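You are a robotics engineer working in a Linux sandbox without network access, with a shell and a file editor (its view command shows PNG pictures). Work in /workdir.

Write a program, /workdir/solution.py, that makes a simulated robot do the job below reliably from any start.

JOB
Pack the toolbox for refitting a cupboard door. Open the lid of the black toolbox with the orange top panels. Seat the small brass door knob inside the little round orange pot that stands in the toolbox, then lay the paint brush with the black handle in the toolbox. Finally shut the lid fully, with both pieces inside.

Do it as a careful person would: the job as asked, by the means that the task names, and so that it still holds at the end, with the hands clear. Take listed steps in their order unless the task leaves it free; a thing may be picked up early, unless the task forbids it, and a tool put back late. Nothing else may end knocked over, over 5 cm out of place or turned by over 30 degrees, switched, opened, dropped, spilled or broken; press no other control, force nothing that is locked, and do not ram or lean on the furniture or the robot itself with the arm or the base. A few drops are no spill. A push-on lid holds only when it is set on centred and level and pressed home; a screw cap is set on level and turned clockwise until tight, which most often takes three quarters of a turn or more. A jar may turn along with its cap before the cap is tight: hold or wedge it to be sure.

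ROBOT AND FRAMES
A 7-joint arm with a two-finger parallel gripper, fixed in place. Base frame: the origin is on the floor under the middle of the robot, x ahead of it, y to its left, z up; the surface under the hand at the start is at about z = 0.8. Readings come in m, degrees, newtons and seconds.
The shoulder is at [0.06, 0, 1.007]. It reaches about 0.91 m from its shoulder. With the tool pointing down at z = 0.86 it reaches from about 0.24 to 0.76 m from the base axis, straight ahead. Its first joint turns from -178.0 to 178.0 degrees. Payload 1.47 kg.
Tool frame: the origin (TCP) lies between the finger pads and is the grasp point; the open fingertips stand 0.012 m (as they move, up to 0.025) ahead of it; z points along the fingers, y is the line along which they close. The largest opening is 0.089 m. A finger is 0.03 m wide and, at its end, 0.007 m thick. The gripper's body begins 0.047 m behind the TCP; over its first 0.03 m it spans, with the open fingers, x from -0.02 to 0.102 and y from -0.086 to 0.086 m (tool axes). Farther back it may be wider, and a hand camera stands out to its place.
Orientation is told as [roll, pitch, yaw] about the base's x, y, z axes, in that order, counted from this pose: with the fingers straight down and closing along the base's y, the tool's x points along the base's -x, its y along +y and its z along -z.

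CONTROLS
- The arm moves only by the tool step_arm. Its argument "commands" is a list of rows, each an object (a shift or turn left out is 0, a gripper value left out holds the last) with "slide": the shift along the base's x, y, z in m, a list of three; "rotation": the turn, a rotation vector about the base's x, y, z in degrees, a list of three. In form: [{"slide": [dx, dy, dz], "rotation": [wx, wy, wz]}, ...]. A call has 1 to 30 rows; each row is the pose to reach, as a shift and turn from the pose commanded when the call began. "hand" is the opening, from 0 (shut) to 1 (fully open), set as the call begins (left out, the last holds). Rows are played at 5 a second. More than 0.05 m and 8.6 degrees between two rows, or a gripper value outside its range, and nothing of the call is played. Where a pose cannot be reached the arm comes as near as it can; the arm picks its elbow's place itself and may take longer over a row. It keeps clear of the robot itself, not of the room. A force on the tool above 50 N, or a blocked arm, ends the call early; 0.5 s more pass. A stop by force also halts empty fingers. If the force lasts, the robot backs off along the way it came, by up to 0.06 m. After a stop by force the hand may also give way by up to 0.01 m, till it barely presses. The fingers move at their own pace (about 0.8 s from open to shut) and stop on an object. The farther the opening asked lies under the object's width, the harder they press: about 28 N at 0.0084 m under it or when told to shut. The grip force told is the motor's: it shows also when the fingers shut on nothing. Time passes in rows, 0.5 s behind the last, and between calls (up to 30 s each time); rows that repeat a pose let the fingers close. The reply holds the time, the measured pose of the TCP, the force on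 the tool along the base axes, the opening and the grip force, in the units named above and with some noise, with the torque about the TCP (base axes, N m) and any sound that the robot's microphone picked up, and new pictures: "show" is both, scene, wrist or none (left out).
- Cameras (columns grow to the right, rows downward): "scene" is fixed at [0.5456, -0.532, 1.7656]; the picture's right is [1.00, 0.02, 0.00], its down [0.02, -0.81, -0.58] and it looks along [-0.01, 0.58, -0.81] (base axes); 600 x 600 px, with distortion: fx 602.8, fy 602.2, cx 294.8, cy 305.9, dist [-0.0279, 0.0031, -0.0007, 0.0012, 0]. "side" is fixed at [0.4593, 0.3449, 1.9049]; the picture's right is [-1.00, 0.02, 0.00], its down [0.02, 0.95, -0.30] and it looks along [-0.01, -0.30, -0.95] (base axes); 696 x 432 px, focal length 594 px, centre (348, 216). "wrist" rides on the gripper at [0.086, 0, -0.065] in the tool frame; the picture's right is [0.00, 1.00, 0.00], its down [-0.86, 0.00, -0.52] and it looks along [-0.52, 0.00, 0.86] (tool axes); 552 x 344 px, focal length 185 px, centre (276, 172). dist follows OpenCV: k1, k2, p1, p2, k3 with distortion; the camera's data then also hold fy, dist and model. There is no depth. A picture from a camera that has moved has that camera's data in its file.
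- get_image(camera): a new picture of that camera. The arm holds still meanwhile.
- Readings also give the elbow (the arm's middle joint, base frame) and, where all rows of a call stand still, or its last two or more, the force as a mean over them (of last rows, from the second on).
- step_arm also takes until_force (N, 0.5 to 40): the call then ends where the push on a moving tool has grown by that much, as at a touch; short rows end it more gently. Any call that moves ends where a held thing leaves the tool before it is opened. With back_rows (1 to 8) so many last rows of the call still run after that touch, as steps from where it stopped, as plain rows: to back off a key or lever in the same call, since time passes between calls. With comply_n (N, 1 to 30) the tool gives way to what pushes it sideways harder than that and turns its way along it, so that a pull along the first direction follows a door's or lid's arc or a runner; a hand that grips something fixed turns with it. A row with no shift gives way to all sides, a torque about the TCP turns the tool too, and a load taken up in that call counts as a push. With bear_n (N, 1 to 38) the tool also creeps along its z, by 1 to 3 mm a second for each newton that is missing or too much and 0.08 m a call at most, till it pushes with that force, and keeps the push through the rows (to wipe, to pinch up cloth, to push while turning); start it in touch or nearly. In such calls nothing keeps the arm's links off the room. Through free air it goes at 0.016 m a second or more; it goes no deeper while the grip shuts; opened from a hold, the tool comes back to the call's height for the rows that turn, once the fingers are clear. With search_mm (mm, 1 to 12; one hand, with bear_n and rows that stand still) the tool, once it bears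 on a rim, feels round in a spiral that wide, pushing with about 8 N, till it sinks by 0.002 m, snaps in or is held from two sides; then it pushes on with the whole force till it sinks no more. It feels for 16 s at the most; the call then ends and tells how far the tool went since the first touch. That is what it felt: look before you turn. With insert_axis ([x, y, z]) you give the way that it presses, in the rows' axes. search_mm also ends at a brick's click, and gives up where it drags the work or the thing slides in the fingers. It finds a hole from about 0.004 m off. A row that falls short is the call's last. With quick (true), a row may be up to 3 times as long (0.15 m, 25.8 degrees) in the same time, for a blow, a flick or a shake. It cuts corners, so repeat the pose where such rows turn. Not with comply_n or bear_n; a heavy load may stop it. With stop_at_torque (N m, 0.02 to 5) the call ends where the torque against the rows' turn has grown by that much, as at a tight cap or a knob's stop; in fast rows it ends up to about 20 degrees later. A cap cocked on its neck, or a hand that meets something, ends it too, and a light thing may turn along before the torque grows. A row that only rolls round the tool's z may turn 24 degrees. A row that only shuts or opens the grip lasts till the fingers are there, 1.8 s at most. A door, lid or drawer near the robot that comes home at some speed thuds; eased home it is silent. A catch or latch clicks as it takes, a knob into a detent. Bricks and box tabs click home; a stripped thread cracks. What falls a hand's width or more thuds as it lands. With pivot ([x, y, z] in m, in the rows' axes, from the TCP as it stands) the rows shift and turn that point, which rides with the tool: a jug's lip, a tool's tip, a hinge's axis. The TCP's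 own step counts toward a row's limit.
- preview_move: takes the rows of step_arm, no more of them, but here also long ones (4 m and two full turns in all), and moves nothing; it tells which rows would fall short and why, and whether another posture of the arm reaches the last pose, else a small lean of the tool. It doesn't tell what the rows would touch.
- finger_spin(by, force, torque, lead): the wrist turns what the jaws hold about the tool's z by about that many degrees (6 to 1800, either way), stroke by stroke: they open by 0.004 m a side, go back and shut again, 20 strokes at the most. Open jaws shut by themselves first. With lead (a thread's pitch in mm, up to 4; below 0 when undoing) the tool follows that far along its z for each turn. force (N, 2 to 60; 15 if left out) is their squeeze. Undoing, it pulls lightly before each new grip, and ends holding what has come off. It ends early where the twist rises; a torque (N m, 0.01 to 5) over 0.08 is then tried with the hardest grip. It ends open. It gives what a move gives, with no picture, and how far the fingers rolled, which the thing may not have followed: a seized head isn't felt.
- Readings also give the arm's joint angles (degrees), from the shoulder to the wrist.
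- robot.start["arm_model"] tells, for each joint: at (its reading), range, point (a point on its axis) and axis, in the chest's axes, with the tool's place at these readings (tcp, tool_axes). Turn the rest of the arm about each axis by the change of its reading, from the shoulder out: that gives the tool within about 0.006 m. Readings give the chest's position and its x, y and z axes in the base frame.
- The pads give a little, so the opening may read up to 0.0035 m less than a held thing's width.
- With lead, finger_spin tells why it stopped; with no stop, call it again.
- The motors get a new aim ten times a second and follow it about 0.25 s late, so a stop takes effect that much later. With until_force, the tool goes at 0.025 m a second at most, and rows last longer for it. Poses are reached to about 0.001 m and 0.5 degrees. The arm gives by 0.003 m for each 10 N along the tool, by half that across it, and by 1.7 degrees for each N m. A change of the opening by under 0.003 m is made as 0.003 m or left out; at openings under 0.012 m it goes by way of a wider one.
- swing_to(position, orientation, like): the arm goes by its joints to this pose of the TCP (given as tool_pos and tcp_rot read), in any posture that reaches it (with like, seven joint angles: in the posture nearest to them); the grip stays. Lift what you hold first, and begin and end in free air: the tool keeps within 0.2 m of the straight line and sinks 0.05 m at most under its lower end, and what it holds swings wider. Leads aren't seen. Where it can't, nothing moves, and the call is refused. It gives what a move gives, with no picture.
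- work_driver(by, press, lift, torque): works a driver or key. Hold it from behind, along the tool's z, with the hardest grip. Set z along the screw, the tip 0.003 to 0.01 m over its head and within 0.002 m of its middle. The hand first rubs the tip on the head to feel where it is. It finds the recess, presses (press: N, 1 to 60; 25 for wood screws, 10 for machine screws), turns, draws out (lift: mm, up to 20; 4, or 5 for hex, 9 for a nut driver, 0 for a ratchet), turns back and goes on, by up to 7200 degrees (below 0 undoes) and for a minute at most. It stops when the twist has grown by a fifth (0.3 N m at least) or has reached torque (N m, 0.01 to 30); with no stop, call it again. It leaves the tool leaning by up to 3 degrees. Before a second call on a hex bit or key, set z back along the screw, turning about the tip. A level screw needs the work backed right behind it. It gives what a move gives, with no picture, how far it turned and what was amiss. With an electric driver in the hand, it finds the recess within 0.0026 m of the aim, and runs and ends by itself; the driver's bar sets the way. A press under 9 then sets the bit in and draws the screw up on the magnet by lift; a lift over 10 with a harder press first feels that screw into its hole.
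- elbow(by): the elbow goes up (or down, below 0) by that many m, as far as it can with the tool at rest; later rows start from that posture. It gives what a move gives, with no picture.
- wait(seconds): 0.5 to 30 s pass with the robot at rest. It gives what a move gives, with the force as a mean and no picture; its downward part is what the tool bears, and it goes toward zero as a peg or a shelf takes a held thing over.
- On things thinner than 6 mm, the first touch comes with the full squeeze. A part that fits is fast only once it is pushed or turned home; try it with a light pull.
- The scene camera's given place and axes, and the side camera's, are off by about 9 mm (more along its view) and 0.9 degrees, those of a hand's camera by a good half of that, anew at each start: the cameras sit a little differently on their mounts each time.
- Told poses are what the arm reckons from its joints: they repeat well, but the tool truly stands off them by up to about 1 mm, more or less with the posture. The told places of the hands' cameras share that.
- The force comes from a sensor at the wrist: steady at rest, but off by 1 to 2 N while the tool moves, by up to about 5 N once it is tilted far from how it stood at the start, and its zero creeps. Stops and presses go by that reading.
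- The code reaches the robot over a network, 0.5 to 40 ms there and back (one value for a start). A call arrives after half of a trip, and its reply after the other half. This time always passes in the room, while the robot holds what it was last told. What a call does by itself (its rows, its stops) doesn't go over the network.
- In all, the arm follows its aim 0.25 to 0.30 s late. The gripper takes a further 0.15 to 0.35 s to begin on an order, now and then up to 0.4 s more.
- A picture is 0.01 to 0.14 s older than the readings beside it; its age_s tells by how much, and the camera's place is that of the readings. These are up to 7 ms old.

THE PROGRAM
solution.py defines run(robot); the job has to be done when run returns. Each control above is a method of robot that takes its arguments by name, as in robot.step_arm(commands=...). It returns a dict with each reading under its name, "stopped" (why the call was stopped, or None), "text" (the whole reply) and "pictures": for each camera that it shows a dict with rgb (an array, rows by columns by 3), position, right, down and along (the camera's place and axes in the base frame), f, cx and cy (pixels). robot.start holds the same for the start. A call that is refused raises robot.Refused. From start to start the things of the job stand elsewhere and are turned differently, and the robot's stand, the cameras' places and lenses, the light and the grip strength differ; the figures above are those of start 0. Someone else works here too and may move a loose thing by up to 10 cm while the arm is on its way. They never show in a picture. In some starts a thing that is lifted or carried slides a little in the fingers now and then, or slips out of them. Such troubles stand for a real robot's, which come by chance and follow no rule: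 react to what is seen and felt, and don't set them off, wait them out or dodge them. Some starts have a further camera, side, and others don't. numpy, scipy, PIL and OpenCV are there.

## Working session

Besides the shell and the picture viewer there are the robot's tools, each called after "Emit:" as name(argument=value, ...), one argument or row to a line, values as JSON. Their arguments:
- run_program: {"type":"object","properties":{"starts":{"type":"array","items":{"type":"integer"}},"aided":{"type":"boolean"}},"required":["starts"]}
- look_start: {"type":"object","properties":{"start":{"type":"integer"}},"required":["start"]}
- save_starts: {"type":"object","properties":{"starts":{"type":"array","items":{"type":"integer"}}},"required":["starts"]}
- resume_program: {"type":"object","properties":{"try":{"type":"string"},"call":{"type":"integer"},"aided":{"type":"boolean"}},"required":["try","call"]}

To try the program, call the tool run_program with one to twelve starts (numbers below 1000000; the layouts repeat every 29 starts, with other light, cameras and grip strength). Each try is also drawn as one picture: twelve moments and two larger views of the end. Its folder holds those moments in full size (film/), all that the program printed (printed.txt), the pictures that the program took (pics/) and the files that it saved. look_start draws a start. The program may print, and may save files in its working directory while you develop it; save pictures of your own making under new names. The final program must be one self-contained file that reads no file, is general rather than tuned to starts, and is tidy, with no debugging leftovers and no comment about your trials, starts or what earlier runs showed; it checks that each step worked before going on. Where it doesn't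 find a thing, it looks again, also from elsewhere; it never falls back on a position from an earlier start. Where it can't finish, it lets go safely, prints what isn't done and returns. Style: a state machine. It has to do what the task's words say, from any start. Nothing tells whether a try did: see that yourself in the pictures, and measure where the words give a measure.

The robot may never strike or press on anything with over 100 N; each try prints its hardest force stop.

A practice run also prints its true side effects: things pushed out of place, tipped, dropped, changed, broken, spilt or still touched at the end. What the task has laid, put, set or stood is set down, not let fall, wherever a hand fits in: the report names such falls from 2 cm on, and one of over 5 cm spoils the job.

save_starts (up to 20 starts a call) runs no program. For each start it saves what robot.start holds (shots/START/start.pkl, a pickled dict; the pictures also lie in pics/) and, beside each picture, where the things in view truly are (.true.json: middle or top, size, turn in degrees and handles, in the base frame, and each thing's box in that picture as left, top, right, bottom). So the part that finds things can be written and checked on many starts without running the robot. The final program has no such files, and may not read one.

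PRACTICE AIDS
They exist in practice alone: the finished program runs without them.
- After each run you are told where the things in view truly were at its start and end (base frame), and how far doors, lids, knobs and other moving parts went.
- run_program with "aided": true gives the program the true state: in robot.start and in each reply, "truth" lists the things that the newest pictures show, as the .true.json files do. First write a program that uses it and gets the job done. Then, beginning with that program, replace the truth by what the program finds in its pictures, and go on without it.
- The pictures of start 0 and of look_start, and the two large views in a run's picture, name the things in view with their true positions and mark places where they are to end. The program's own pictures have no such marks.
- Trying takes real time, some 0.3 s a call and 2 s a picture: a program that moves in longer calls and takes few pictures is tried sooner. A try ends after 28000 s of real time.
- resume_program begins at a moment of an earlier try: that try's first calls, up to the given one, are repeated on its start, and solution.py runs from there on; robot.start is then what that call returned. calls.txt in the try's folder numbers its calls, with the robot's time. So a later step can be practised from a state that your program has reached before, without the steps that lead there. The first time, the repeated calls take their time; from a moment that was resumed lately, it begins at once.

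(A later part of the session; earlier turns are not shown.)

```bash
cd /workdir/my; cat src/a_head.py src/b_world.py src/c_arm.py
```

```text
"""Packs the toolbox: lid open, brass knob into the orange pot, black brush into the box, lid shut."""
import copy
from collections import Counter

import cv2
import numpy as np
from scipy import ndimage, sparse
from scipy.optimize import least_squares
from scipy.sparse.csgraph import dijkstra
from scipy.spatial.transform import Rotation

BENCH = 0.8
UP = np.array([0.0, 0.0, 1.0])
FULL_OPENING = 0.089
RING = 24
rad = np.radians


class Setback(Exception):
    """A step did not work out; the state machine decides what to try next."""


class Stuck(Exception):
    """The arm cannot go on without dragging something along."""


# ---------------------------------------------------------------- geometry

def unit(v):
    v = np.asarray(v, float)
    return v / np.maximum(np.linalg.norm(v, axis=-1, keepdims=True), 1e-12)


def level(angle):
    """Horizontal unit vectors with the given headings."""
    return np.stack([np.cos(angle), np.sin(angle), np.zeros_like(angle)], -1)


def turn(axis, angle):
    """Rotation matrices about the given axes; broadcasts."""
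    vector = np.asarray(axis, float) * np.asarray(angle, float)[..., None]
    return Rotation.from_rotvec(vector.reshape(-1, 3)).as_matrix().reshape(vector.shape + (3,))


def turn_between(target, source):
    """Rotation vectors that take the source frames to the target frames."""
    m = target @ np.swapaxes(source, -1, -2)
    v = 0.5 * np.stack([m[..., 2, 1] - m[..., 1, 2], m[..., 0, 2] - m[..., 2, 0], m[..., 1, 0] - m[..., 0, 1]], -1)
    sine = np.linalg.norm(v, axis=-1, keepdims=True)
    cosine = (np.trace(m, axis1=-2, axis2=-1)[..., None] - 1) / 2
    return v * np.arctan2(sine, cosine) / np.maximum(sine, 1e-9)


def turn_about_up(target, source):
    m = target @ source.T
    return np.arctan2(m[1, 0] - m[0, 1], m[0, 0] + m[1, 1])


def hand_frame(heading, pitch=0.0, roll=0.0):
    """Tool axes with the camera towards heading; pitch leans the fingers that way, roll across it."""
    heading, pitch, roll = np.broadcast_arrays(heading, pitch, roll)
    return turn(UP, heading) @ turn([1, 0, 0], roll) @ turn([0, -1, 0], pitch) @ np.diag([1.0, -1.0, -1.0])


def apply(frames, vectors):
    return (frames @ np.asarray(vectors, float)[..., None])[..., 0]


def place_points(poses, points):
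    """Points of a thing's own frame, for each of its poses (x, y, yaw)."""
    return np.swapaxes(turn(UP, poses[:, 2]) @ points.T, 1, 2) + (poses * [1, 1, 0])[:, None]


def wrap(angle):
    return (angle + np.pi) % (2 * np.pi) - np.pi


def combinations(*values):
    return [v.ravel() for v in np.meshgrid(*values, indexing="ij")]


def rings(*profile):
    """Points on a solid of revolution about z, given as (radius, height) pairs."""
    return np.vstack([r * level(2 * np.pi * np.arange(RING) / RING) + z * UP for r, z in profile])


def block_distance(*excess):
    """Signed distance to a block, from how far a point lies outside it along each axis."""
    outside = np.sqrt(sum(np.maximum(e, 0) ** 2 for e in excess))
    return outside + np.minimum(np.maximum.reduce(excess), 0)


def segment_distance(points, a, b):
    offset, along = points - a[:, None], (b - a)[:, None]
    t = np.clip((offset * along).sum(-1) / (along * along).sum(-1), 0, 1)
    return np.linalg.norm(offset - t[..., None] * along, axis=-1)


# ---------------------------------------------------------------- the arm's model

SHOULDER = np.array([0.06, 0.0, 1.007])
POLE = np.array([-0.11, 0.17])
JOINT_LOW = rad([-172, -113, -172, 30, -172, -92, -172])
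JOINT_HIGH = rad([172, 115, 172, 172, 172, 170, 172])
JOINT_OFFSETS = np.array([[0, 0, 0], [0, 0, 0], [0, 0, .293], [.0525, 0, 0], [-.0775, 0, .3425], [0, 0, 0],
                          [-.076, 0, .097]])
FLANGE_TO_TCP = 0.1498
LINK_BALLS = {
    1: [(0, .06, .07, .058), (0, .02, .13, .055), (0, 0, .19, .052)],
    2: [(0, 0, -.06, .052), (.0525, 0, 0, .054)],
    3: [(0, -.07, 0, .054), (-.04, -.07, .045, .052), (-.0775, -.045, .085, .052), (-.0775, 0, .1, .05),
        (-.0775, 0, .15, .048), (-.0775, 0, .19, .046)],
    4: [(0, -.01, -.125, .04), (0, -.04, -.09, .034), (0, -.055, -.05, .036), (0, -.045, 0, .048)],
    5: [(0, 0, 0, .048), (0, .035, 0, .05), (-.04, .01, 0, .048), (-.076, 0, 0, .046), (-.035, .015, .035, .046),
        (-.076, 0, .05, .042), (-.076, 0, .09, .042)]}
ARM_BALLS = sum(map(len, LINK_BALLS.values()))
PALM_BALLS = [(.004, .027, -.07, .027), (.004, -.027, -.07, .027), (.004, 0, -.07, .027), (0, .016, -.115, .037),
              (0, -.016, -.115, .037), (-.038, 0, -.1, .025), (.087, 0, -.082, .028), (.055, 0, -.11, .016),
              (0, 0, -.165, .04)]
CAMERA_PLACE = np.array([0.086, 0.0, -0.065])
CAMERA_LEAN = rad(31)


def fingertip(opening):
    """How far the fingertips stand ahead of the TCP."""
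    return -0.030 + np.sqrt(0.055 ** 2 - (opening / 2 - 0.009) ** 2)


def knuckle(opening):
    return opening / 2 + 0.051 - 0.16 * max(opening - 0.04, 0), fingertip(opening) - 0.068 - 0.2 * max(opening - 0.04, 0)


def hand_balls(opening, load=None):
    """Balls (x, y, z, radius) in the tool frame that fill the palm, the finger links, the pads and the load."""
    tip, half = fingertip(opening), opening / 2
    out, back = knuckle(opening)
    balls = list(PALM_BALLS)
    for side in (1, -1):
        balls += [(0, side * (out - .008), back - .004, .009), (0, side * (half + .012), tip - .046, .014)]
    for side, x in zip(*combinations([1, -1], [1, -1])):
        balls += [(x * .012, side * (half + .0035), tip - .004, .004), (x * .009, side * (half + .0065), tip - .02, .007)]
    return np.array(balls) if load is None else np.vstack([balls, load])


def forward(q):
    """Joint origins, link frames, TCP and tool axes for joint angles q of shape (..., 7)."""
    q = np.asarray(q, float)
    frame = np.broadcast_to(np.eye(3), q.shape[:-1] + (3, 3))
    place = np.broadcast_to(SHOULDER, q.shape[:-1] + (3,))
    places, frames = [], []
    for i, offset in enumerate(JOINT_OFFSETS):
        x, y, z = frame[..., 0], frame[..., 1], frame[..., 2]
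        place = place + offset[0] * x + offset[2] * z
        c, s = np.cos(q[..., i, None]), np.sin(q[..., i, None])
        frame = np.stack([c * x - s * z, y, c * z + s * x] if i % 2 else [c * x + s * y, c * y - s * x, z], -1)
        places.append(place)
        frames.append(frame)
    return places, frames, place + FLANGE_TO_TCP * frame[..., 2], frame * [-1, -1, 1]


def inverse(q, place, axes, steps, keep_swivel=False):
    """Least joint motion from q to a tool pose, as the robot makes it; also tells where the pose is met."""
    for step in range(steps + 1):
        places, frames, tcp, tool = forward(q)
        error = np.concatenate([place - tcp, 0.3 * turn_between(axes, tool)], -1)
        if step == steps:
            break
        joint_axes = np.stack([f[..., 1 if i % 2 else 2] for i, f in enumerate(frames)], -2)
        rows = np.concatenate([np.cross(joint_axes, tcp[..., None, :] - np.stack(places, -2)), 0.3 * joint_axes], -1)
        if keep_swivel:
            rows[..., 2, :] = 0
        gram = np.swapaxes(rows, -1, -2) @ rows + 3e-5 * np.eye(6)
        change = (rows @ np.linalg.solve(gram, error[..., None]))[..., 0]
        q = q + change * np.minimum(1, 0.5 / np.maximum(np.abs(change).max(-1, keepdims=True), 1e-9))
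        q[..., 3] = np.maximum(q[..., 3], rad(26))
    return q, np.linalg.norm(error, axis=-1) < 1e-3


def within_limits(q):
    return ((q > JOINT_LOW) & (q < JOINT_HIGH)).all(-1)


def postures(place, axes, swivels=(0, 40, -40)):
    """Elbow-up joint solutions for tool poses; returns the pose each belongs to, and the solutions."""
    index, flip, swivel = combinations(np.arange(len(place)), [1, -1], rad(swivels))
    along = axes[index, :, 2]
    flange = place[index] - 0.2468 * along - SHOULDER
    inward = unit(0.15 * UP - flange * [1, 1, 0] - 0.5 * flange * UP)
    wrist = flange + 0.076 * flip[:, None] * unit(inward - along * (inward * along).sum(-1, keepdims=True))
    near = np.linalg.norm(wrist, axis=1) < 0.67
    index, flip, swivel, wrist = index[near], flip[near], swivel[near], wrist[near]
    span, upper, fore = np.clip(np.linalg.norm(wrist, axis=1), 0.1, 0.64), 0.2977, 0.3512
    q = np.zeros((len(index), 7))
    q[:, 3] = np.arccos((span ** 2 - upper ** 2 - fore ** 2) / (2 * upper * fore)) + rad(22.9)
    q[:, 1] = (np.arctan2(np.hypot(wrist[:, 0], wrist[:, 1]), wrist[:, 2]) - rad(10.2)
               - np.arccos(np.clip((span ** 2 + upper ** 2 - fore ** 2) / (2 * span * upper), -1, 1)))
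    q[:, 2] = swivel
    reached = forward(q)[0][4] - SHOULDER
    q[:, 0] = np.arctan2(wrist[:, 1], wrist[:, 0]) - np.arctan2(reached[:, 1], reached[:, 0])
    m = np.swapaxes(forward(q)[1][3], -1, -2) @ (axes[index] * [-1, -1, 1])
    q[:, 4] = np.arctan2(flip * m[:, 1, 2], flip * m[:, 0, 2])
    q[:, 5] = flip * np.arccos(np.clip(m[:, 2, 2], -1, 1))
    q[:, 6] = np.arctan2(flip * m[:, 2, 1], -flip * m[:, 2, 0])
    q, met = inverse(q, place[index], axes[index], 9, keep_swivel=True)
    q = wrap(q)
    good = met & within_limits(q)
    return index[good], q[good]


def ball_centres(q, tool_balls):
    places, frames, tcp, tool = forward(q)
    parts = [(places[i], frames[i], np.array(balls)) for i, balls in LINK_BALLS.items()] + [(tcp, tool, tool_balls)]
    centres = [p[:, None] + np.swapaxes(f @ b[:, :3].T, 1, 2) for p, f, b in parts]
    return np.concatenate(centres, 1).astype("f4"), np.concatenate([b[:, 3] for _, _, b in parts]).astype("f4")


def own_room(centres, radii):
    """Least gap between the arm and itself, its stand and the camera pole."""
    x, y, z = np.moveaxis(centres, -1, 0)
    gap = (np.hypot(x - POLE[0], y - POLE[1]) - 0.05 - radii).min(1)
    outer = slice(15, ARM_BALLS + len(PALM_BALLS) + 4)
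    column = np.sqrt((x - SHOULDER[0]) ** 2 + y ** 2 + np.maximum(z - SHOULDER[2], 0) ** 2) - 0.08 - radii
    gap = np.minimum(gap, column[:, 15:].min(1))
    for a, b, part in ((0, 3, outer), (8, 11, slice(ARM_BALLS, None))):
        distance = segment_distance(centres[:, part], centres[:, a], centres[:, b]) - 0.068 - radii[part]
        gap = np.minimum(gap, distance.min(1))
    return gap


# ---------------------------------------------------------------- the toolbox and the room

HALF_LENGTH, HALF_WIDTH = 0.213, 0.113
FLOOR, RIM = BENCH + 0.006, BENCH + 0.115
HINGE = np.array([0.0, 0.114, BENCH + 0.117])
HANDLE = np.array([0.0, -0.144, 0.058])
HANDLE_THICKNESS = 0.016
LID_OPEN = rad(105)
SLIDE_SCALE = np.array([1.0, 1.0, 0.24])
PANEL_INNER, PANEL_OUTER, PANEL_HALF, PANEL_TOP, RIB_TOP, RIB_PITCH = 0.0809, 0.1895, 0.0746, 0.038, 0.0416, 0.04


class Toolbox:
    """Pose of the toolbox. Its x runs along the handle, its y towards the hinge; the lid's frame starts there."""

    def __init__(self, x, y, yaw, lid=0.0):
        self.centre, self.yaw, self.lid = np.array([x, y, 0.0]), yaw, lid
        self.axes = turn(UP, yaw)

    def pose(self):
        return np.array([self.centre[0], self.centre[1], self.yaw])

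    def with_lid(self, lid):
        return Toolbox(*self.pose(), lid)

    def to_base(self, points):
        return self.centre + np.asarray(points, float) @ self.axes.T

    def to_local(self, points):
        return (points - self.centre) @ self.axes

    def lid_axes(self):
        return self.axes @ turn([-1, 0, 0], self.lid)

    def on_lid(self, points):
        return self.to_base(HINGE) + apply(self.lid_axes(), points)

    def footprint_distance(self, points):
        local = np.abs(self.to_local(points))
        return block_distance(local[..., 0] - HALF_LENGTH, local[..., 1] - HALF_WIDTH)

    def distances(self, points):
        """Distances of points to the walls and lid, and to the handle."""
        x, y, z = np.moveaxis(self.to_local(points).astype("f4"), -1, 0)
        x = np.abs(x)
        ring = np.abs(block_distance(x - HALF_LENGTH + 0.007, np.abs(y) - HALF_WIDTH + 0.007)) - 0.007
        y, height = y - float(HINGE[1]), z - float(HINGE[2])
        c, s = float(np.cos(self.lid)), float(np.sin(self.lid))
        across, above = c * y - s * height + 0.114, s * y + c * height
        slab = block_distance(x - 0.21, np.abs(across) - 0.11, np.abs(above - 0.017) - 0.017)
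        panels = block_distance(np.abs(x - 0.135) - 0.055, np.abs(across) - PANEL_HALF, np.abs(above - 0.03) - 0.012)
        handle = block_distance(x - 0.066, np.abs(across + 0.03) - 0.006, np.abs(above - 0.045) - 0.019)
        return np.minimum(block_distance(ring, z - RIM), np.minimum(slab, panels)), handle


CELL = 0.008
GRID_X, GRID_Y = np.meshgrid(np.arange(-0.5, 1.16, CELL), np.arange(-1.1, 1.1, CELL))
GRID = np.stack([GRID_X, GRID_Y, np.full_like(GRID_X, BENCH)], -1)
GRID_RADIUS = np.hypot(GRID_X - SHOULDER[0], GRID_Y)
LEVELS = BENCH + CELL * np.arange(46)
LOW_THINGS, TALLEST = BENCH + 0.028, BENCH + 0.22


def cell_of(points):
    rows = np.clip(np.rint((points[..., 1] - GRID_Y[0, 0]) / CELL), 0, GRID_X.shape[0] - 1)
    columns = np.clip(np.rint((points[..., 0] - GRID_X[0, 0]) / CELL), 0, GRID_X.shape[1] - 1)
    return rows.astype(int), columns.astype(int)


def distance_map(points, busy=False):
    """Distance of each grid cell from these points and from the busy cells."""
    busy = np.zeros(GRID_X.shape, bool) | busy
    busy[cell_of(points)] = True
    return ndimage.distance_transform_edt(~busy) * CELL


def read_map(image, points):
    cells = (points - GRID[0, 0]) / CELL
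    return ndimage.map_coordinates(image, [cells[..., 1], cells[..., 0]], order=1, mode="nearest")


class Room:
    """What the arm must keep clear of: the bench, a height map of the things on it, and the toolbox.

    The pot and the box's contents, of which the pot is the first, are kept in the box's frame.
    doubt is how much farther the arm's links keep from mapped things, once they have met something.
    """

    def __init__(self):
        self.box, self.pot, self.contents, self.doubt = None, None, [], 0.0
        self.set_heights(np.where(GRID_RADIUS > 0.24, TALLEST, BENCH))

    def set_heights(self, heights):
        self.heights = heights
        solid = (LEVELS <= heights[..., None]) & (heights[..., None] > LOW_THINGS)
        self.field = (ndimage.distance_transform_edt(~solid) * CELL - CELL / 2).astype("f4")

    def with_box(self, box):
        room = copy.copy(self)
        room.box = box
        return room

    def without(self, points, reach):
        """A copy of the room with nothing mapped within reach of these points."""
        room = copy.copy(self)
        room.set_heights(np.where(distance_map(points) < reach, BENCH, self.heights))
        return room

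    def without_pot(self):
        room = copy.copy(self)
        room.contents = self.contents[1:]
        return room

    def contents_distance(self, local):
        """Distances of rows of points, in the box's frame, to the things that lie in the box."""
        distance = np.ones(local.shape[:-1])
        for a, b, radius, top in self.contents:
            distance = np.minimum(distance, block_distance(segment_distance(local, a[None], b[None]) - radius,
< truncated lines 348-401 >
...GH - q)
    straight = 3 * np.maximum(0.09 - np.abs(q[..., 1]), 0) + 0.5 * np.maximum(0.25 - np.abs(q[..., 5]), 0)
    return 8 * (np.maximum(0.35 - slack, 0) ** 2).sum(-1) + straight


def motions(room, stations, cost, now=None, swivels=(0, 40, -40), enough=0.02, keep=800):
    """Tests several tool paths, and finds the best posture for each one that the arm can follow.

    stations: one (places, axes, gap arguments) for each pose along the paths, the hardest end first.
    Returns a list of (index of the path, postures along it, cost), cheapest first.
    """
    hopeful = np.argsort(cost)
    for place, axes, arguments in stations:
        if len(hopeful):
            hopeful = hopeful[room.hand_gap(place[hopeful], axes[hopeful], **arguments) > 0]
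    hopeful = hopeful[np.linalg.norm(stations[0][0][hopeful] - 0.2468 * stations[0][1][hopeful, :, 2] - SHOULDER, axis=1) < 0.73]
    hopeful = hopeful[:3 * keep]
    if not len(hopeful):
        return []
    index, q = postures(stations[0][0][hopeful], stations[0][1][hopeful], swivels)
    index = hopeful[index]
    least, worst, track = np.full(len(q), enough), np.zeros(len(q)), q[:, None][:, :0]
    for count, (place, axes, arguments) in enumerate(stations):
        if not len(index):
            return []
        q, met = inverse(q, place[index], axes[index], 4 if count else 0)
        least = np.minimum(least, room.gap(q, **arguments))
        worst = np.maximum(worst, strain(q))
        track = np.concatenate([track, q[:, None]], 1)
        total = cost[index] + worst + 1.2 * (1 - least / enough) ** 2 + 0.15 * np.abs(track[:, 0, 2])
        if now is not None:
            total += 0.1 * np.linalg.norm((q - now) * JOINT_WEIGHTS, axis=1)
        order = np.argsort(total)
        order = order[(met & within_limits(q) & (least > 0))[order]][:keep if count else 3 * keep]
        index, q, least, worst, track, total = (a[order] for a in (index, q, least, worst, track, total))
    return [(index[i], track[i], total[i]) for i in np.sort(np.unique(index, return_index=True)[1])]


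def can_follow(room, q, stations):
    """Whether the arm stays clear on its way through the stations of one path, if it starts in this very posture."""
    q = q[None]
    for place, axes, arguments in stations:
        q, met = inverse(q, place, axes, 4)
        if not (met & within_limits(q) & (room.gap(q, **arguments) > -0.003))[0]:
            return False
    return True


def route(room, start, goal, opening, load, wanted):
    """Joint waypoints from start to goal whose straight connections keep the wanted gap, or None."""
    end_gaps = room.gap(np.array([start, goal]), opening, load)

    def length(a, b):
        return np.linalg.norm((a - b) * JOINT_WEIGHTS, axis=-1)

    def spare(q):
        need = np.minimum(end_gaps[0] - 0.002 + 0.05 * length(q, start), end_gaps[1] - 0.002 + 0.05 * length(q, goal))
        return room.gap(q, opening, load) - np.minimum(need, wanted)

    def open_between(a, b):
        a, b = np.broadcast_arrays(a, b)
        free = np.ones(len(a), bool)
        count = int(length(a, b).max(initial=0) / 0.05) + 2
        for fractions in np.array_split(np.random.default_rng(0).permutation(np.linspace(0, 1, count)), 4):
            if free.any() and len(fractions):
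                q = a[free, None] + fractions[:, None] * (b - a)[free, None]
                free[free] = spare(q.reshape(-1, 7)).reshape(len(q), -1).min(1) > 0
        return free

    if open_between(start[None], goal[None])[0]:
        return [goal]
    rng, trees = np.random.default_rng(1), [[[start]], [[goal]]]
    for spread in (0.6, 1.0, 1.6, 1.0, 2.2):
        nodes = start + rng.uniform(-0.2, 1.2, (900, 1)).clip(0, 1) * (goal - start)
        nodes += spread * rng.uniform(0.3, 1, (900, 1)) * (
            rng.normal(size=(900, 7)) * rad([22, 22, 12, 25, 20, 25, 25]) - rad([0, 18, 0, 0, 0, 0, 0]))
        nodes = nodes[within_limits(nodes)]
        nodes = nodes[spare(nodes) > 0.005]
        if not len(nodes):
            continue
        for chains in trees:
            tips = np.array([chain[-1] for chain in chains])
            linked = open_between(tips[:1], nodes)
            parents = np.where(linked, 0, length(nodes[:, None], tips).argmin(1))
            linked[parents > 0] = open_between(tips[parents[parents > 0]], nodes[parents > 0])
            chains += [chains[parent] + [node] for parent, node in zip(parents[linked], nodes[linked])]
        a, b = (np.array([chain[-1] for chain in chains]) for chains in trees)
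        nearest = length(a[:, None], b).argmin(1)
        joined = [np.array(trees[0][i] + trees[1][nearest[i]][::-1]) for i in np.flatnonzero(open_between(a, b[nearest]))]
        if joined:
            path = min(joined, key=lambda points: length(points[1:], points[:-1]).sum())
            return list(path[1:][length(path[1:], path[:-1]) > 0])
    return None


# ---------------------------------------------------------------- pictures

class View:
    """A picture from the hand camera, with the camera's pose corrected by its measured mounting error."""

    def __init__(self, picture, reading):
        self.rgb = np.asarray(picture["rgb"]).astype("f4")
        self.told_place = np.array(picture["position"], float)
        u, _, v = np.linalg.svd(np.column_stack([picture[k] for k in ("right", "down", "along")]))
        self.told_axes = u @ v
        self.focal = picture["f"]
        self.middle = np.array([picture["cx"], picture["cy"]], float) - 0.5
        self.mount(np.zeros(6))
        self.visible = self.past_the_hand(reading)

    def mount(self, error):
        self.place = self.told_place + self.told_axes @ error[:3]
        self.axes = self.told_axes @ Rotation.from_rotvec(error[3:]).as_matrix()

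    def project(self, points):
        local = (points - self.place) @ self.axes
        return self.middle + self.focal * local[..., :2] / np.maximum(local[..., 2:], 1e-3)

    def past_the_hand(self, reading):
        """Mask of the pixels that the gripper does not cover."""
        opening, axes = max(reading["width"], 0), tool_axes(reading)
        tip, (out, back) = fingertip(opening), knuckle(opening)
        mask = np.ones(self.rgb.shape[:2], "u1")
        finger = [(x, opening / 2 + y, tip - z) for x, y, z in zip(*combinations([-.016, .016], [0, .012], [0, .04]))]
        link = [(x, y, z) for x in (-.012, .012) for y, z in ((opening / 2, tip - .035), (out + .002, back + .004),
                                                               (opening / 2 + .02, tip - .035), (out, -.08), (0, -.05))]
        palm = list(zip(*combinations([-.02, .03], [-.052, .052], [-.046, -.08])))
        for part in (finger, link, palm):
            for side in (1, -1):
                pixels = self.project(reading["tool_pos"] + (np.array(part) * [1, side, 1]) @ axes.T)
                cv2.fillConvexPoly(mask, cv2.convexHull(pixels.clip(-3000, 3000).astype("i4")), 0)
        return cv2.erode(mask, np.ones((15, 15), "u1"))

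    def masked(self, corners, inside):
        """A copy of the view that shows only what is inside, or else outside, the convex outline of these points."""
        view, depth = copy.copy(self), (corners - self.place) @ self.axes[:, 2]
        covered = np.zeros_like(self.visible)
        if (depth > 0.02).sum() > 2:
            outline = self.project(corners[depth > 0.02]).clip(-3000, 3000).astype("i4")
            cv2.fillConvexPoly(covered, cv2.convexHull(outline), 1)
        view.visible = self.visible * (covered == inside)
        return view

    def without(self, corners):
        return self.masked(corners, False)

    def sample(self, points, image=None):
        """Values of the picture at a 2-D array of points in the room, and which of them are in view."""
        pixels = self.project(points).astype("f4")
        values = cv2.remap(self.rgb if image is None else image, pixels, None, cv2.INTER_LINEAR,
                           borderMode=cv2.BORDER_REPLICATE)
        return values, cv2.remap(self.visible, pixels, None, cv2.INTER_NEAREST) > 0


# ---------------------------------------------------------------- driving the arm

HAND_DOWN = np.diag([-1.0, 1.0, -1.0])


def tool_axes(reading):
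    return Rotation.from_euler("xyz", reading["tcp_rot"], degrees=True).as_matrix() @ HAND_DOWN


class Arm:
    """The robot's controls in terms of absolute poses."""

    def __init__(self, robot, room):
        self.robot, self.room = robot, room
        self.mount_error = np.zeros(6)
        self.load = None
        self.note(robot.start)

    def note(self, reading, aim=None):
        """Takes in a reply. The next rows count from the aim if the tool got there, else from where it is."""
        self.reading = reading
        self.q = rad(reading["joint angles"])
        self.opening = max(reading["width"], 0.0)
        self.tcp = np.array(reading["tool_pos"], float)
        self.stopped = reading.get("stopped")
        self.blocked = "blocked" in (self.stopped or "")
        if self.blocked:
            self.room.doubt = min(self.room.doubt + 0.02, 0.04)
        arrived = aim is not None and not self.stopped and np.linalg.norm(aim[0] - self.tcp) < 0.01
        self.place, self.axes = aim if arrived else (self.tcp, tool_axes(reading))
        return arrived

    def follow(self, poses, step=0.03, angle=7.0, **options):
        """Moves the tool straight from pose to pose; tells whether it arrived."""
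        rows, (place, axes) = [], (self.place, self.axes)
        for goal, goal_axes in poses:
            spin = Rotation.from_matrix(goal_axes @ axes.T).as_rotvec()
            count = int(max(np.linalg.norm(goal - place) / step, np.linalg.norm(spin) / rad(angle)) + 0.999) or 1
            rows += [(place + t * (goal - place), turn(spin, t) @ axes) for t in np.arange(1, count + 1) / count]
            place, axes = goal, goal_axes
        for first in range(0, len(rows), 30):
            part = rows[first:first + 30]
            commands = [{"slide": (p - self.place).tolist(),
                         "rotation": Rotation.from_matrix(a @ self.axes.T).as_rotvec(degrees=True).tolist()}
                        for p, a in part]
            if not self.note(self.robot.step_arm(commands=commands, **options), part[-1]):
                return False
        return True

    def move(self, place, axes=None, **options):
        return self.follow([(np.asarray(place, float), self.axes if axes is None else axes)], **options)

    def withdraw(self, place, step):
        """Moves straight to a place; where a link is blocked, the elbow is moved aside. Tells whether it got there."""
        for nudge in (0.03, -0.06, 0.0):
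            if self.move(place, step=step) or np.linalg.norm(self.tcp - place) < 0.012:
                return True
            if self.blocked and nudge:
                self.note(self.robot.elbow(by=nudge))
        return False

    def set_opening(self, opening):
        reading = self.robot.step_arm(commands=[{}], hand=float(np.clip(opening / FULL_OPENING, 0, 1)))
        self.note(reading, (self.place, self.axes))
        return self.opening

    def holds(self, width):
        """Whether something is still between the fingers; after a stop they are given time to shut."""
        return (self.robot.wait(seconds=0.8)["width"] if self.stopped else self.opening) > width / 2

    def swing(self, goal):
        """One short move in joint space; where the robot refuses it, the tool is led along the same curve."""
        _, _, place, axes = forward(goal)
        orientation = Rotation.from_matrix(axes @ HAND_DOWN).as_euler("xyz", degrees=True)
        try:
            reading = self.robot.swing_to(position=place.tolist(), orientation=orientation.tolist(),
                                          like=np.degrees(goal).tolist())
            self.note(reading, (place, axes))
        except self.robot.Refused:
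            self.follow(zip(*forward(np.linspace(self.q, goal, 9)[1:])[2:]), step=0.045)
        if self.stopped:
            raise Setback("the arm was stopped on its way: %s" % self.stopped)

    def off_posture(self, q):
        centres, _ = ball_centres(np.array([q, self.q]), hand_balls(self.opening))
        return np.linalg.norm(centres[0] - centres[1], axis=1).max()

    def travel(self, goal):
        """Takes the arm to a posture along a clear route."""
        for _ in range(4):
            routes = (route(self.room, self.q, goal, self.opening, self.load, gap) for gap in (0.025, 0.012, 0.004))
            waypoints = next(filter(None, routes), None)
            if waypoints is None:
                raise Setback("no clear route for the arm")
            legs, last = [], self.q
            for point in waypoints:
                count = int(np.max(np.abs(point - last) / rad([45, 35, 45, 45, 60, 50, 100]))) + 1
                legs += list(np.linspace(last, point, count + 1)[1:])
                last = point
            for leg in legs:
                self.swing(leg)
                if self.off_posture(leg) > 0.07:
                    break
            else:
                return
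        raise Setback("the arm did not take the planned posture")

    def photo(self):
        """A picture from the hand camera, with the gripper and what it holds masked out."""
        view = View(self.robot.get_image(camera="wrist")["pictures"]["wrist"], self.reading)
        view.mount(self.mount_error)
        if self.load is None:
            return view
        ball = rings((0.5, -0.9), (1, 0), (0.5, 0.9))
        return view.without(self.tcp + np.vstack([row[:3] + row[3] * ball for row in self.load]) @ self.axes.T)

    def look(self, target, distance, headings=range(0, 360, 30), surface=np.eye(3)):
        """Takes a picture of a point from about that distance, with open fingers.

        surface holds the axes of the face to look down on; the headings, in degrees, count from its x.
        """
        heading, pitch, roll, scale = combinations(rad(headings), rad([-30, -15, 0, 15, 30, 45]), rad([0, -20, 20]), [1, 1.3])
        sight = surface @ hand_frame(heading, pitch, roll)
        axes = sight @ turn([0, 1, 0], CAMERA_LEAN - rad(15))
        camera = target - distance * scale[:, None] * sight[..., 2]
        cost = 3 * (1 + sight[..., 2] @ surface[:, 2]) + scale
        rays = np.linspace(0.1, 1, 25)[:, None, None] * (camera - target)
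        cost += 3 * ((self.room.box.distances(target + rays)[0] < 0.02) & (rays @ surface[:, 2] > 0.05)).any(0)
        stations = [(camera - apply(axes, CAMERA_PLACE), axes, {"opening": FULL_OPENING, "load": self.load})]
        found = motions(self.room, stations, cost, self.q, enough=0.05, swivels=(0,))
        if not found:
            raise Setback("no pose to look from")
        self.travel(found[0][1][0])
        if self.load is None and self.opening < FULL_OPENING - 0.005:
            self.set_opening(FULL_OPENING)
        return self.photo()
```

```bash
cd /workdir/my; cat src/j_job.py
```

```text
# ---------------------------------------------------------------- the job

SURVEY_ARCS = ((0.33, 1.25, 20, (-90, 66), 7), (0.62, 1.2, 28, (79, -77), 7), (0.42, 1.17, -2, (-70, 70), 5))
MOST_VISITS = {"survey": 3, "shut_lid": 8, "return_box": 7, "stow": 12, "park": 8, "recover": 24}


class Job:
    """State machine for the job: each state is a method that returns the next one, and a setback leads to recover."""

    def __init__(self, robot):
        self.room = Room()
        self.arm = Arm(robot, self.room)
        self.knob, self.brush, self.pot = KnobPiece(parkings=4), BrushPiece(parkings=5), PotPiece(parkings=0)
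        self.grey = self.bench = self.piece = self.grasp = self.way_out = self.slide = None
        self.inside, self.trails, self.visits = [], [], Counter()

    @property
    def box(self):
        return self.room.box

    def pending(self):
        return [piece for piece in (self.knob, self.brush) if not piece.stowed and not piece.abandoned]

    def loose(self):
        """The pieces that are known to lie about on the bench."""
        return [piece.thing for piece in (self.knob, self.brush) if piece.thing and not piece.stowed]

    def run(self):
        state = self.survey
        while state is not None:
            name = state.__name__
            self.visits[name] += 1
            if self.visits[name] > MOST_VISITS.get(name, 60):
                state = self.finish
            log('STATE', state.__name__)
            try:
                state = state()
            except (Setback, self.arm.robot.Refused) as setback:
                print("%s: %s" % (name, setback))
                log('SETBACK', name, setback)
                state = self.recover
            except Stuck as reason:
                print("%s: %s" % (name, reason))
                state = self.finish

    def choose(self):
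        """Picks the next state from how things stand."""
        if self.box.lid and not self.inside and not (self.grasp and self.piece is self.pot):
            return self.inspect
        if self.grasp:
            return self.stow if self.box.lid else self.park
        self.piece = next(iter(self.pending()), None)
        if not self.box.lid:
            return self.prepare if self.piece else self.return_box if self.trails else self.finish
        if self.piece is self.knob and not self.room.pot.upright:
            return self.fetch_pot
        return self.fetch if self.piece else self.shut_lid

    def recover(self):
        """Gets the hand clear after a setback, feels what it still holds, and has the toolbox looked at again."""
        arm = self.arm
        if self.grasp and not arm.holds(self.piece.widths[0]):
            self.piece.near, self.piece.thing = arm.tcp * [1, 1, 0] + BENCH * UP, None
            self.grasp = arm.load = None
        self.back_out()
        self.inside = []
        if self.bench is None:
            return self.survey
        return self.choose if self.grasp or self.box.lid else self.locate_box

    def finish(self):
        """Lets go of whatever is still held, and tells what is not done."""
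        arm = self.arm
        if self.grasp:
            arm.move(arm.place * [1, 1, 0] + (BENCH + 0.03) * UP, until_force=4)
            arm.set_opening(self.grasp.opening)
            arm.move(arm.place + 0.13 * UP, until_force=10)
        undone = ["%s is not packed" % piece.name for piece in (self.knob, self.brush) if not piece.stowed]
        undone += ["the lid is not shut"] * bool(self.box and self.box.lid)
        undone += ["the toolbox is not back in its place"] * bool(self.trails)
        print("Not done: %s." % ", ".join(undone) if undone else "The toolbox is packed and shut.")

    # ------------------------------------------------------------ looking

    def survey(self):
        """Photographs the bench from three arcs above it, finds the toolbox and maps the other things."""
        arm, views = self.arm, []
        side, shift = (1 if arm.tcp[1] < 0 else -1), (0, 14, -14)[self.visits["survey"] - 1]
        for radius, height, pitch, span, count in SURVEY_ARCS:
            for azimuth in rad(np.linspace(*span, count) + shift)[::side]:
                place = SHOULDER * [1, 1, 0] + radius * level(azimuth) + height * UP
                _, q = postures(place[None], hand_frame(azimuth, rad(pitch))[None], (0,))
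                if len(q):
                    arm.travel(q[np.abs(q[:, 6]).argmin()])
                    views.append(arm.photo())
        box = find_shut_box(views)
        if box is not None:
            box, arm.mount_error = fit_box(views, box, arm.mount_error)
        if box is None:
            raise Setback("the toolbox was not found")
        self.room.box = box
        close = self.look_at_lid(box)
        fitted, arm.mount_error = fit_box(views + close, box, arm.mount_error)
        box = self.room.box = facing_right_way(views + close, fitted or box)
        self.grey = np.nanmedian(mosaic(views, box.on_lid(lid_samples()[1])[None])[0], 0)
        around, middle = past_the_box(views, box), np.array([0.3, 0, BENCH])
        self.knob.thing = spot_knob(around, middle, 0.9, self.grey)
        self.brush.thing = next(iter(brush_candidates(around, middle, 0.9, self.grey)), None)
        self.room.set_heights(map_heights(views, box, self.knob.thing, self.grey))
        self.bench = Bench(views, box, self.loose(), self.room.heights, self.grey)
        return self.choose

    def look_at_lid(self, box):
        return [self.arm.look(box.on_lid(HANDLE * [0, 0.8, 0.7]), 0.27, headings, box.lid_axes())
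                for headings in ([90, -90, 60, -60, 120, -120], [35, -35, 145, -145, 0, 180])]

    def locate_box(self):
        """Measures where the toolbox stands and whether its lid is open or shut."""
        for lid in (self.box.lid, LID_OPEN - self.box.lid):
            views = self.look_at_lid(self.box.with_lid(lid))
            box = search_panels(views, self.box.with_lid(lid))
            box = box and fit_box(views, box, free_lid=True)[0]
            log('located', box and (box.pose() - self.box.pose(), np.degrees(box.lid)))
            if box is not None:
                ajar, self.room.box = not lid and box.lid > rad(2), box.with_lid(lid)
                if not lid:
                    self.room.box = facing_right_way(views, self.box, 2.0)
                return self.open_lid if ajar else self.choose
        raise Setback("the toolbox does not show where it was")

    def inspect(self):
        """Looks into the open toolbox: where the pot and the other things lie, and which pieces are in."""
        box, room = self.box, self.room
        views = [self.arm.look(box.to_base([x, -0.01, FLOOR]), 0.3) for x in (-0.09, 0.09)]
        pot = find_pot(views, box, self.grey)
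        if pot is None:
            views += [self.arm.look(box.to_base([x, -0.01, FLOOR]), 0.26, [90, -90], box.axes) for x in (0.14, -0.14)]
            pot = find_pot(views, box, self.grey)
        if pot is None:
            self.visits["pot missing"] += 1
            if self.visits["pot missing"] < 4:
                return self.locate_box
            print("the pot was not found")
            self.knob.abandoned = self.brush.abandoned = True
            return self.finish if self.grasp else self.shut_lid
        room.pot = pot.moved(box.to_local(pot.place), -box.yaw)
        if not self.grasp:
            self.knob.stowed = pot.upright and knob_share(views, pot, self.grey) > 0.08
            self.brush.stowed = brush_in_box(views, box, self.grey)
        room.contents = find_contents(views, box, pot, self.grey)
        log('pot', room.pot.place, pot.upright, 'share', knob_share(views, pot, self.grey), 'brush', self.brush.stowed)
        self.inside = views
        return self.choose

    def search(self, piece):
        """Looks for a piece where it was last known, then ever farther off. Returns the view that shows it, or None."""
        near = piece.near if piece.thing is None else piece.thing.place
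        spots = GRID[::24, ::24][((distance_map(near, self.bench.depth > 0) < 0.3) & (np.abs(GRID_RADIUS - 0.6) < 0.35))[::24, ::24]]
        spots = spots[np.argsort(np.linalg.norm(spots - near, axis=1))]
        for spot in [near, *spots[:24]]:
            for centred in (0.035, 0.07):
                try:
                    view = self.arm.look(spot + 0.02 * UP, 0.28)
                except Setback:
                    break
                piece.thing = piece.find(view, spot, 0.2, self.box, self.grey)
                log('search', piece.name, spot, piece.thing and (piece.thing.place, getattr(piece.thing, 'heading', None)))
                if piece.thing is None:
                    break
                if np.linalg.norm(piece.thing.place - spot) < centred:
                    return view
                spot = piece.thing.place
        piece.thing, piece.abandoned = None, True
        print("%s was not found" % piece.name)
        return None

    # ------------------------------------------------------------ making room to work

    def difficulty(self, box):
        """Cost of putting the harder piece in with the box standing so; infinite if any step is out of reach."""
        shut, opened = (self.room.with_box(box.with_lid(lid)) for lid in (0.0, LID_OPEN))
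        if not plan_swing(shut) or not all(piece.plan_pick(shut if piece.parkings_left else opened) for piece in self.pending()):
            return np.inf
        return max(min([move.cost for move in piece.places(opened)] + [np.inf]) for piece in self.pending())

    def better_place(self):
        """A course that slides the box to where the work is easier, if it needs that and there is one."""
        best, least = None, self.difficulty(self.box)
        if least > 2.2:
            for course in slide_courses(self.box, self.bench.clearance(self.loose()), self.bench.depth):
                cost = self.difficulty(Toolbox(*course[-1]))
                if cost < least - 0.3 and plan_drag(self.room, course, self.arm.q):
                    best, least = course, cost
                if least < 1.3:
                    break
        return best

    def prepare(self):
        """With the lid shut: decides whether the box or a piece has to be shifted before the lid is opened."""
        for piece in self.pending():
            if piece.thing is None:
                self.search(piece)
            elif self.visits["prepare"] > 12 or not piece.plan_pick(self.room.with_box(Toolbox(9.0, 9.0, 0.0))):
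                if piece is self.knob and self.visits["rake"] < 4 and self.brush.thing and not self.brush.stowed:
                    return self.rake
                piece.abandoned = True
                print("%s is out of reach" % piece.name)
        if not self.pending():
            return self.choose
        self.slide = self.better_place()
        if self.slide is not None:
            return self.slide_box
        opened = self.room.with_box(self.box.with_lid(LID_OPEN))
        for self.piece in self.pending():
            direct = self.piece.plan_pick(opened, self.piece.places(opened))
            log('direct', self.piece.name, direct and direct.cost)
            if self.piece.parkings_left and (direct is None or direct.cost > 4):
                grasp = self.piece.plan_pick(self.room)
                if grasp and self.parking(grasp):
                    return self.fetch
                self.piece.parkings_left = 0
                return self.prepare
        return self.open_lid

    def parking(self, grasp, uses=None):
        if not self.piece.parkings_left:
            return None
        others = [thing for thing in self.loose() if thing is not self.piece.thing]
        return self.piece.plan_parking(self.room, self.bench, self.bench.clearance(others), grasp, self.arm.q, uses)

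    def slide_box(self):
        self.trails.append([self.box.pose()])
        self.drag(self.slide, self.trails[-1])
        return self.locate_box

    def return_box(self):
        """Slides the box back the way it came."""
        trail = np.array(self.trails[-1])
        trail[:, 2] += self.box.yaw + wrap(trail[-1, 2] - self.box.yaw) - trail[-1, 2]
        distances = np.linalg.norm((trail - self.box.pose()) * SLIDE_SCALE, axis=1)
        if distances[0] < 0.02:
            self.trails.pop()
            return self.choose
        self.drag(np.vstack([self.box.pose(), trail[:max(distances.argmin(), 1)][::-1]]), [])
        return self.locate_box

    def drag(self, course, trail):
        """Leads the shut box along a course by its handle, and notes the poses reached in the trail.

        The box lags behind a turning hand; the handle then pries the fingers apart, which tells by how much.
        """
        arm = self.arm
        grip = self.take_handle(plan_drag(self.room, course, arm.q), with_twist(course))
        log('drag', len(course), course[0], course[-1])
        snug, lead, start_axes = arm.set_opening(0), 0.0, tool_axes(arm.reading)
        yaw = course[0, 2]
        try:
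            for pose in course[1:]:
                for _ in range(4):
                    lead = lead if (pose[2] - yaw) * lead > 0 and abs(pose[2] - yaw) > rad(1) else 0.0
                    self.room.box = Toolbox(*pose)
                    place, axes = handle_pose(self.box, grip)
                    if not arm.move(place, turn(UP, lead) @ axes, until_force=18):
                        raise Setback("the toolbox does not slide freely")
                    lag = np.arcsin(np.clip((arm.opening - snug) / 0.03, 0, 0.6)) * np.sign(-arm.reading["ft_torque"][2])
                    yaw = pose[2] + wrap(course[0, 2] + turn_about_up(tool_axes(arm.reading), start_axes) - lag - pose[2])
                    log('   ', np.degrees([pose[2], yaw, lead, lag]), arm.reading["ft_torque"])
                    lead += pose[2] - yaw
                    if abs(lead) > 2 * TWIST:
                        raise Setback("the toolbox does not turn")
                    if abs(pose[2] - yaw) < rad(3):
                        break
                trail.append(pose)
        finally:
            self.room.box = Toolbox(*self.box.pose()[:2], yaw)
            arm.move(arm.place, handle_pose(self.box, grip)[1])
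            self.release_handle()

    # ------------------------------------------------------------ the lid

    def back_out(self):
        """Withdraws the hand from close work."""
        if self.way_out is not None and not self.arm.withdraw(self.way_out, 0.015 if self.grasp else 0.03):
            raise Stuck("the hand cannot be withdrawn")
        self.way_out = None

    def take_handle(self, plans, boxes):
        """Takes the handle in a way that lets the arm lead it through these poses of the toolbox; returns the grip."""
        arm = self.arm
        arm.set_opening(HANDLE_OPENING)
        for grip, posture in plans[:6]:
            arm.travel(posture)
            log('grip', np.round(grip * [1000, 57.3, 57.3, 57.3, 57.3]), 'off', np.degrees(np.abs(arm.q - posture).max()).round())
            if can_follow(self.room, arm.q, handle_stations(boxes, grip[:, None])):
                break
        else:
            raise Setback("the arm cannot lead the handle all the way")
        self.way_out = arm.place
        if not lid_in_place(arm.photo(), self.box):
            raise Setback("the handle is not where it was")
        if not arm.move(*handle_pose(self.box, grip), until_force=10):
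            raise Setback("the fingers met something short of the handle")
        if abs(arm.set_opening(0.011) - HANDLE_THICKNESS) > 0.004:
            arm.set_opening(HANDLE_OPENING)
            raise Setback("the fingers missed the handle")
        return grip

    def release_handle(self):
        self.arm.set_opening(HANDLE_OPENING)
        self.way_out = self.arm.place - STAND_OFF * self.arm.axes[:, 2]
        self.back_out()

    def swing_lid(self, goal):
        """Swings the lid by its handle, easing it home; if it is held up on the way, it is taken back."""
        arm, box = self.arm, self.box
        angles = np.linspace(box.lid, goal, 21)
        grip = self.take_handle(plan_swing(self.room, arm.q), [box.with_lid(lid) for lid in angles])
        if not goal:
            angles = np.r_[angles[:-2], rad(np.linspace(8, -1, 21))]
        poses = [handle_pose(box.with_lid(lid), grip) for lid in angles]
        arrived = arm.follow(poses[1:], until_force=22)
        reached = np.argmin([np.linalg.norm(place - arm.tcp) for place, _ in poses])
        arrived = arrived or abs(angles[reached] - goal) < rad(4) and not arm.blocked
        if not arrived and arm.opening > HANDLE_THICKNESS - 0.004:
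            arm.follow(poses[reached::-1], until_force=22)
        else:
            self.room.box = box.with_lid(LID_OPEN * (angles[reached] > rad(80)))
        self.release_handle()
        self.inside = []
        if not arrived:
            raise Setback("the lid did not swing freely")

    def open_lid(self):
        self.swing_lid(LID_OPEN)
        return self.choose if lid_in_place(self.arm.photo(), self.box) else self.locate_box

    def shut_lid(self):
        try:
            self.swing_lid(0.0)
        except Setback as setback:
            print("shut_lid: %s" % setback)
            self.back_out()
        return self.locate_box

    # ------------------------------------------------------------ the pieces

    def fetch(self):
        """Takes the next piece. If the open lid is in the way of that, it is shut again to make room."""
        arm, piece = self.arm, self.piece
        places = piece.places(self.room) if self.box.lid else None
        if self.box.lid and not places:
            return self.shut_lid
        piece.fetches += 1
        piece.abandoned = piece.fetches > 9
        view = None if piece.abandoned else self.search(piece)
        if view is None:
            return self.choose
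        move = piece.plan_pick(self.room, places, arm.q)
        if move is None:
            piece.abandoned = piece.thing.place[2] > BENCH
            return self.shut_lid if self.box.lid and not piece.abandoned else self.choose
        self.take(move, self.approach(move, view))
        return self.choose

    def rake(self):
        """Sweeps a knob that lies beyond reach nearer with the brush, which is first laid afresh if it lies awkwardly."""
        arm, knob, brush, self.piece = self.arm, self.knob, self.brush, self.brush
        strokes = brush.strokes(self.room, self.bench, knob.thing)
        view = self.search(brush) if strokes else None
        pick = view and (brush.plan_pick(self.room, strokes, arm.q) or brush.plan_pick(self.room, None, arm.q))
        if not pick:
            return self.choose
        self.take(pick, self.approach(pick, view))
        stroke = next((move for move in strokes if (move.grip, move.pitch) == (pick.grip, pick.pitch)), None)
        if stroke is None:
            return self.park(strokes)
        log('rake', knob.thing.place, stroke.place, stroke.sweep, stroke.cost)
        arm.travel(stroke.posture)
        self.check_hold()
        knob.near, knob.thing, self.way_out = knob.thing.place + 0.7 * stroke.sweep, None, stroke.above
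        arm.move(stroke.place - 0.008 * UP, stroke.axes, step=0.005, until_force=2.5)
        if arm.tcp[2] < stroke.place[2] + 0.02:
            arm.move(arm.place + 0.017 * UP)
            arm.move(arm.place + stroke.sweep, until_force=8)
            arm.move(arm.place - 0.3 * stroke.sweep)
        self.back_out()
        self.check_hold()
        return self.park

    def fetch_pot(self):
        """Takes the pot if it lies on its side, after a look at each end to tell its mouth from its base."""
        arm, box, room = self.arm, self.box, self.room
        piece = self.piece = self.pot
        ends = [room.pot.moved(box.to_base(room.pot.place), box.yaw + spin) for spin in (0, np.pi)]
        slopes = [turn(level(end.heading + np.pi / 2), rad(30)) for end in ends]
        views = self.inside + [arm.look(ends[0].place + 0.04 * UP, 0.22, surface=slope) for slope in slopes]
        piece.thing = max(ends, key=lambda end: sum(hollowness(view, end) for view in into_the_box(views, box)))
        log('hollow', [[hollowness(view, end) for view in into_the_box(views, box)] for end in ends], np.degrees(piece.thing.heading - box.yaw))
        piece.fetches += 1
        move = piece.plan_pick(room, piece.places(room), arm.q)
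        if move is None or piece.fetches > 4:
            print("the pot cannot be stood up")
            self.knob.abandoned = True
        else:
            arm.travel(move.posture)
            arm.set_opening(move.opening)
            self.take(move)
        return self.choose

    def approach(self, move, view):
        """Brings the hand above the piece and compares it with the earlier view; tells how far off it lies."""
        arm, piece = self.arm, self.piece
        arm.travel(move.posture)
        arm.set_opening(move.opening)
        shift = piece.recheck(view, arm.photo(), self.box, self.grey)
        log('pick', piece.name, move.place, 'pitch/roll', np.degrees([move.pitch, np.arcsin(move.axes[2, 1])]), 'cost %.1f' % move.cost, getattr(move, 'grip', ''), shift)
        if shift is None and np.linalg.norm(piece.thing.place - piece.doubted) > 0.008:
            piece.doubted = piece.thing.place
            raise Setback("%s is not where it was" % piece.name)
        return 0 if shift is None else shift

    def take(self, move, shift=0):
        """Reaches down, shuts the fingers on the piece and lifts it."""
        arm, piece = self.arm, self.piece
        balls, move.thing, self.way_out = piece.thing.balls(), piece.thing, move.above
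        move.load = np.column_stack([(balls[:, :3] - move.place) @ move.axes, balls[:, 3]])
        down = arm.move(move.place + shift, move.axes, until_force=6) or arm.tcp[2] < move.place[2] + 0.008
        if not down or not piece.widths[0] < arm.set_opening(0) < piece.widths[1]:
            arm.set_opening(move.opening)
            piece.failed.append(move)
            raise Setback("the fingers did not get hold of %s" % piece.name)
        self.grasp, arm.load = move, move.load
        self.back_out()
        self.check_hold()

    def check_hold(self):
        if not self.arm.holds(self.piece.widths[0]):
            raise Setback("%s slipped out of the fingers" % self.piece.name)

    def set_down(self, move, must_touch=False):
        """Lowers the held piece, feeling for a touch, and lets go if it has got as low as it should."""
        arm, piece = self.arm, self.piece
        self.way_out = move.above
        if arm.move(move.place + 0.035 * UP, move.axes, until_force=8):
            arm.move(move.place - (0.009 if must_touch else 0.003) * UP, step=0.003, until_force=4)
        self.check_hold()
        log('short of place', arm.tcp - move.place)
        if arm.tcp[2] > move.place[2] + piece.slack or must_touch and not arm.stopped:
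            piece.failed.append(move)
            raise Setback("%s did not come down where it should" % piece.name)
        arm.set_opening(arm.opening + 0.006)
        self.grasp = arm.load = None
        self.back_out()

    def stow(self):
        """Seats the knob in the pot, or puts the brush or the pot on the floor of the box."""
        arm, piece = self.arm, self.piece
        moves = piece.untried(piece.places(self.room, self.grasp, arm.q))
        if not moves or piece is self.knob and not piece.thing.upright and self.parking(self.grasp):
            return self.park
        arm.travel(moves[0].posture)
        self.check_hold()
        pot = find_pot([arm.photo()], self.box, self.grey) if piece is self.knob else None
        shift = np.zeros(3) if pot is None else self.box.to_local(pot.place) - self.room.pot.place
        if np.linalg.norm(shift) > 0.008 and pot.upright:
            self.room.pot.place = self.room.pot.place + 0.7 * shift
            return self.stow
        log('stow', pot and shift, piece.name, getattr(moves[0], 'bed', ''), np.degrees(np.arcsin(moves[0].axes[2, :2])), 'cost %.1f' % moves[0].cost)
        self.set_down(moves[0])
        piece.near, piece.thing, self.inside = moves[0].place * [1, 1, 0] + FLOOR * UP, None, []
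        return self.choose

    def park(self, uses=None):
        """Puts the held piece down where it will be easier to take."""
        piece = self.piece
        move = self.parking(self.grasp, uses) or self.grasp
        log('park', piece.name, move.place, move.cost)
        self.arm.travel(move.posture)
        self.check_hold()
        self.set_down(move, must_touch=True)
        piece.thing, piece.parkings_left = move.thing, max(piece.parkings_left - 1, 0)
        return self.choose


def run(robot):
    Job(robot).run()
```

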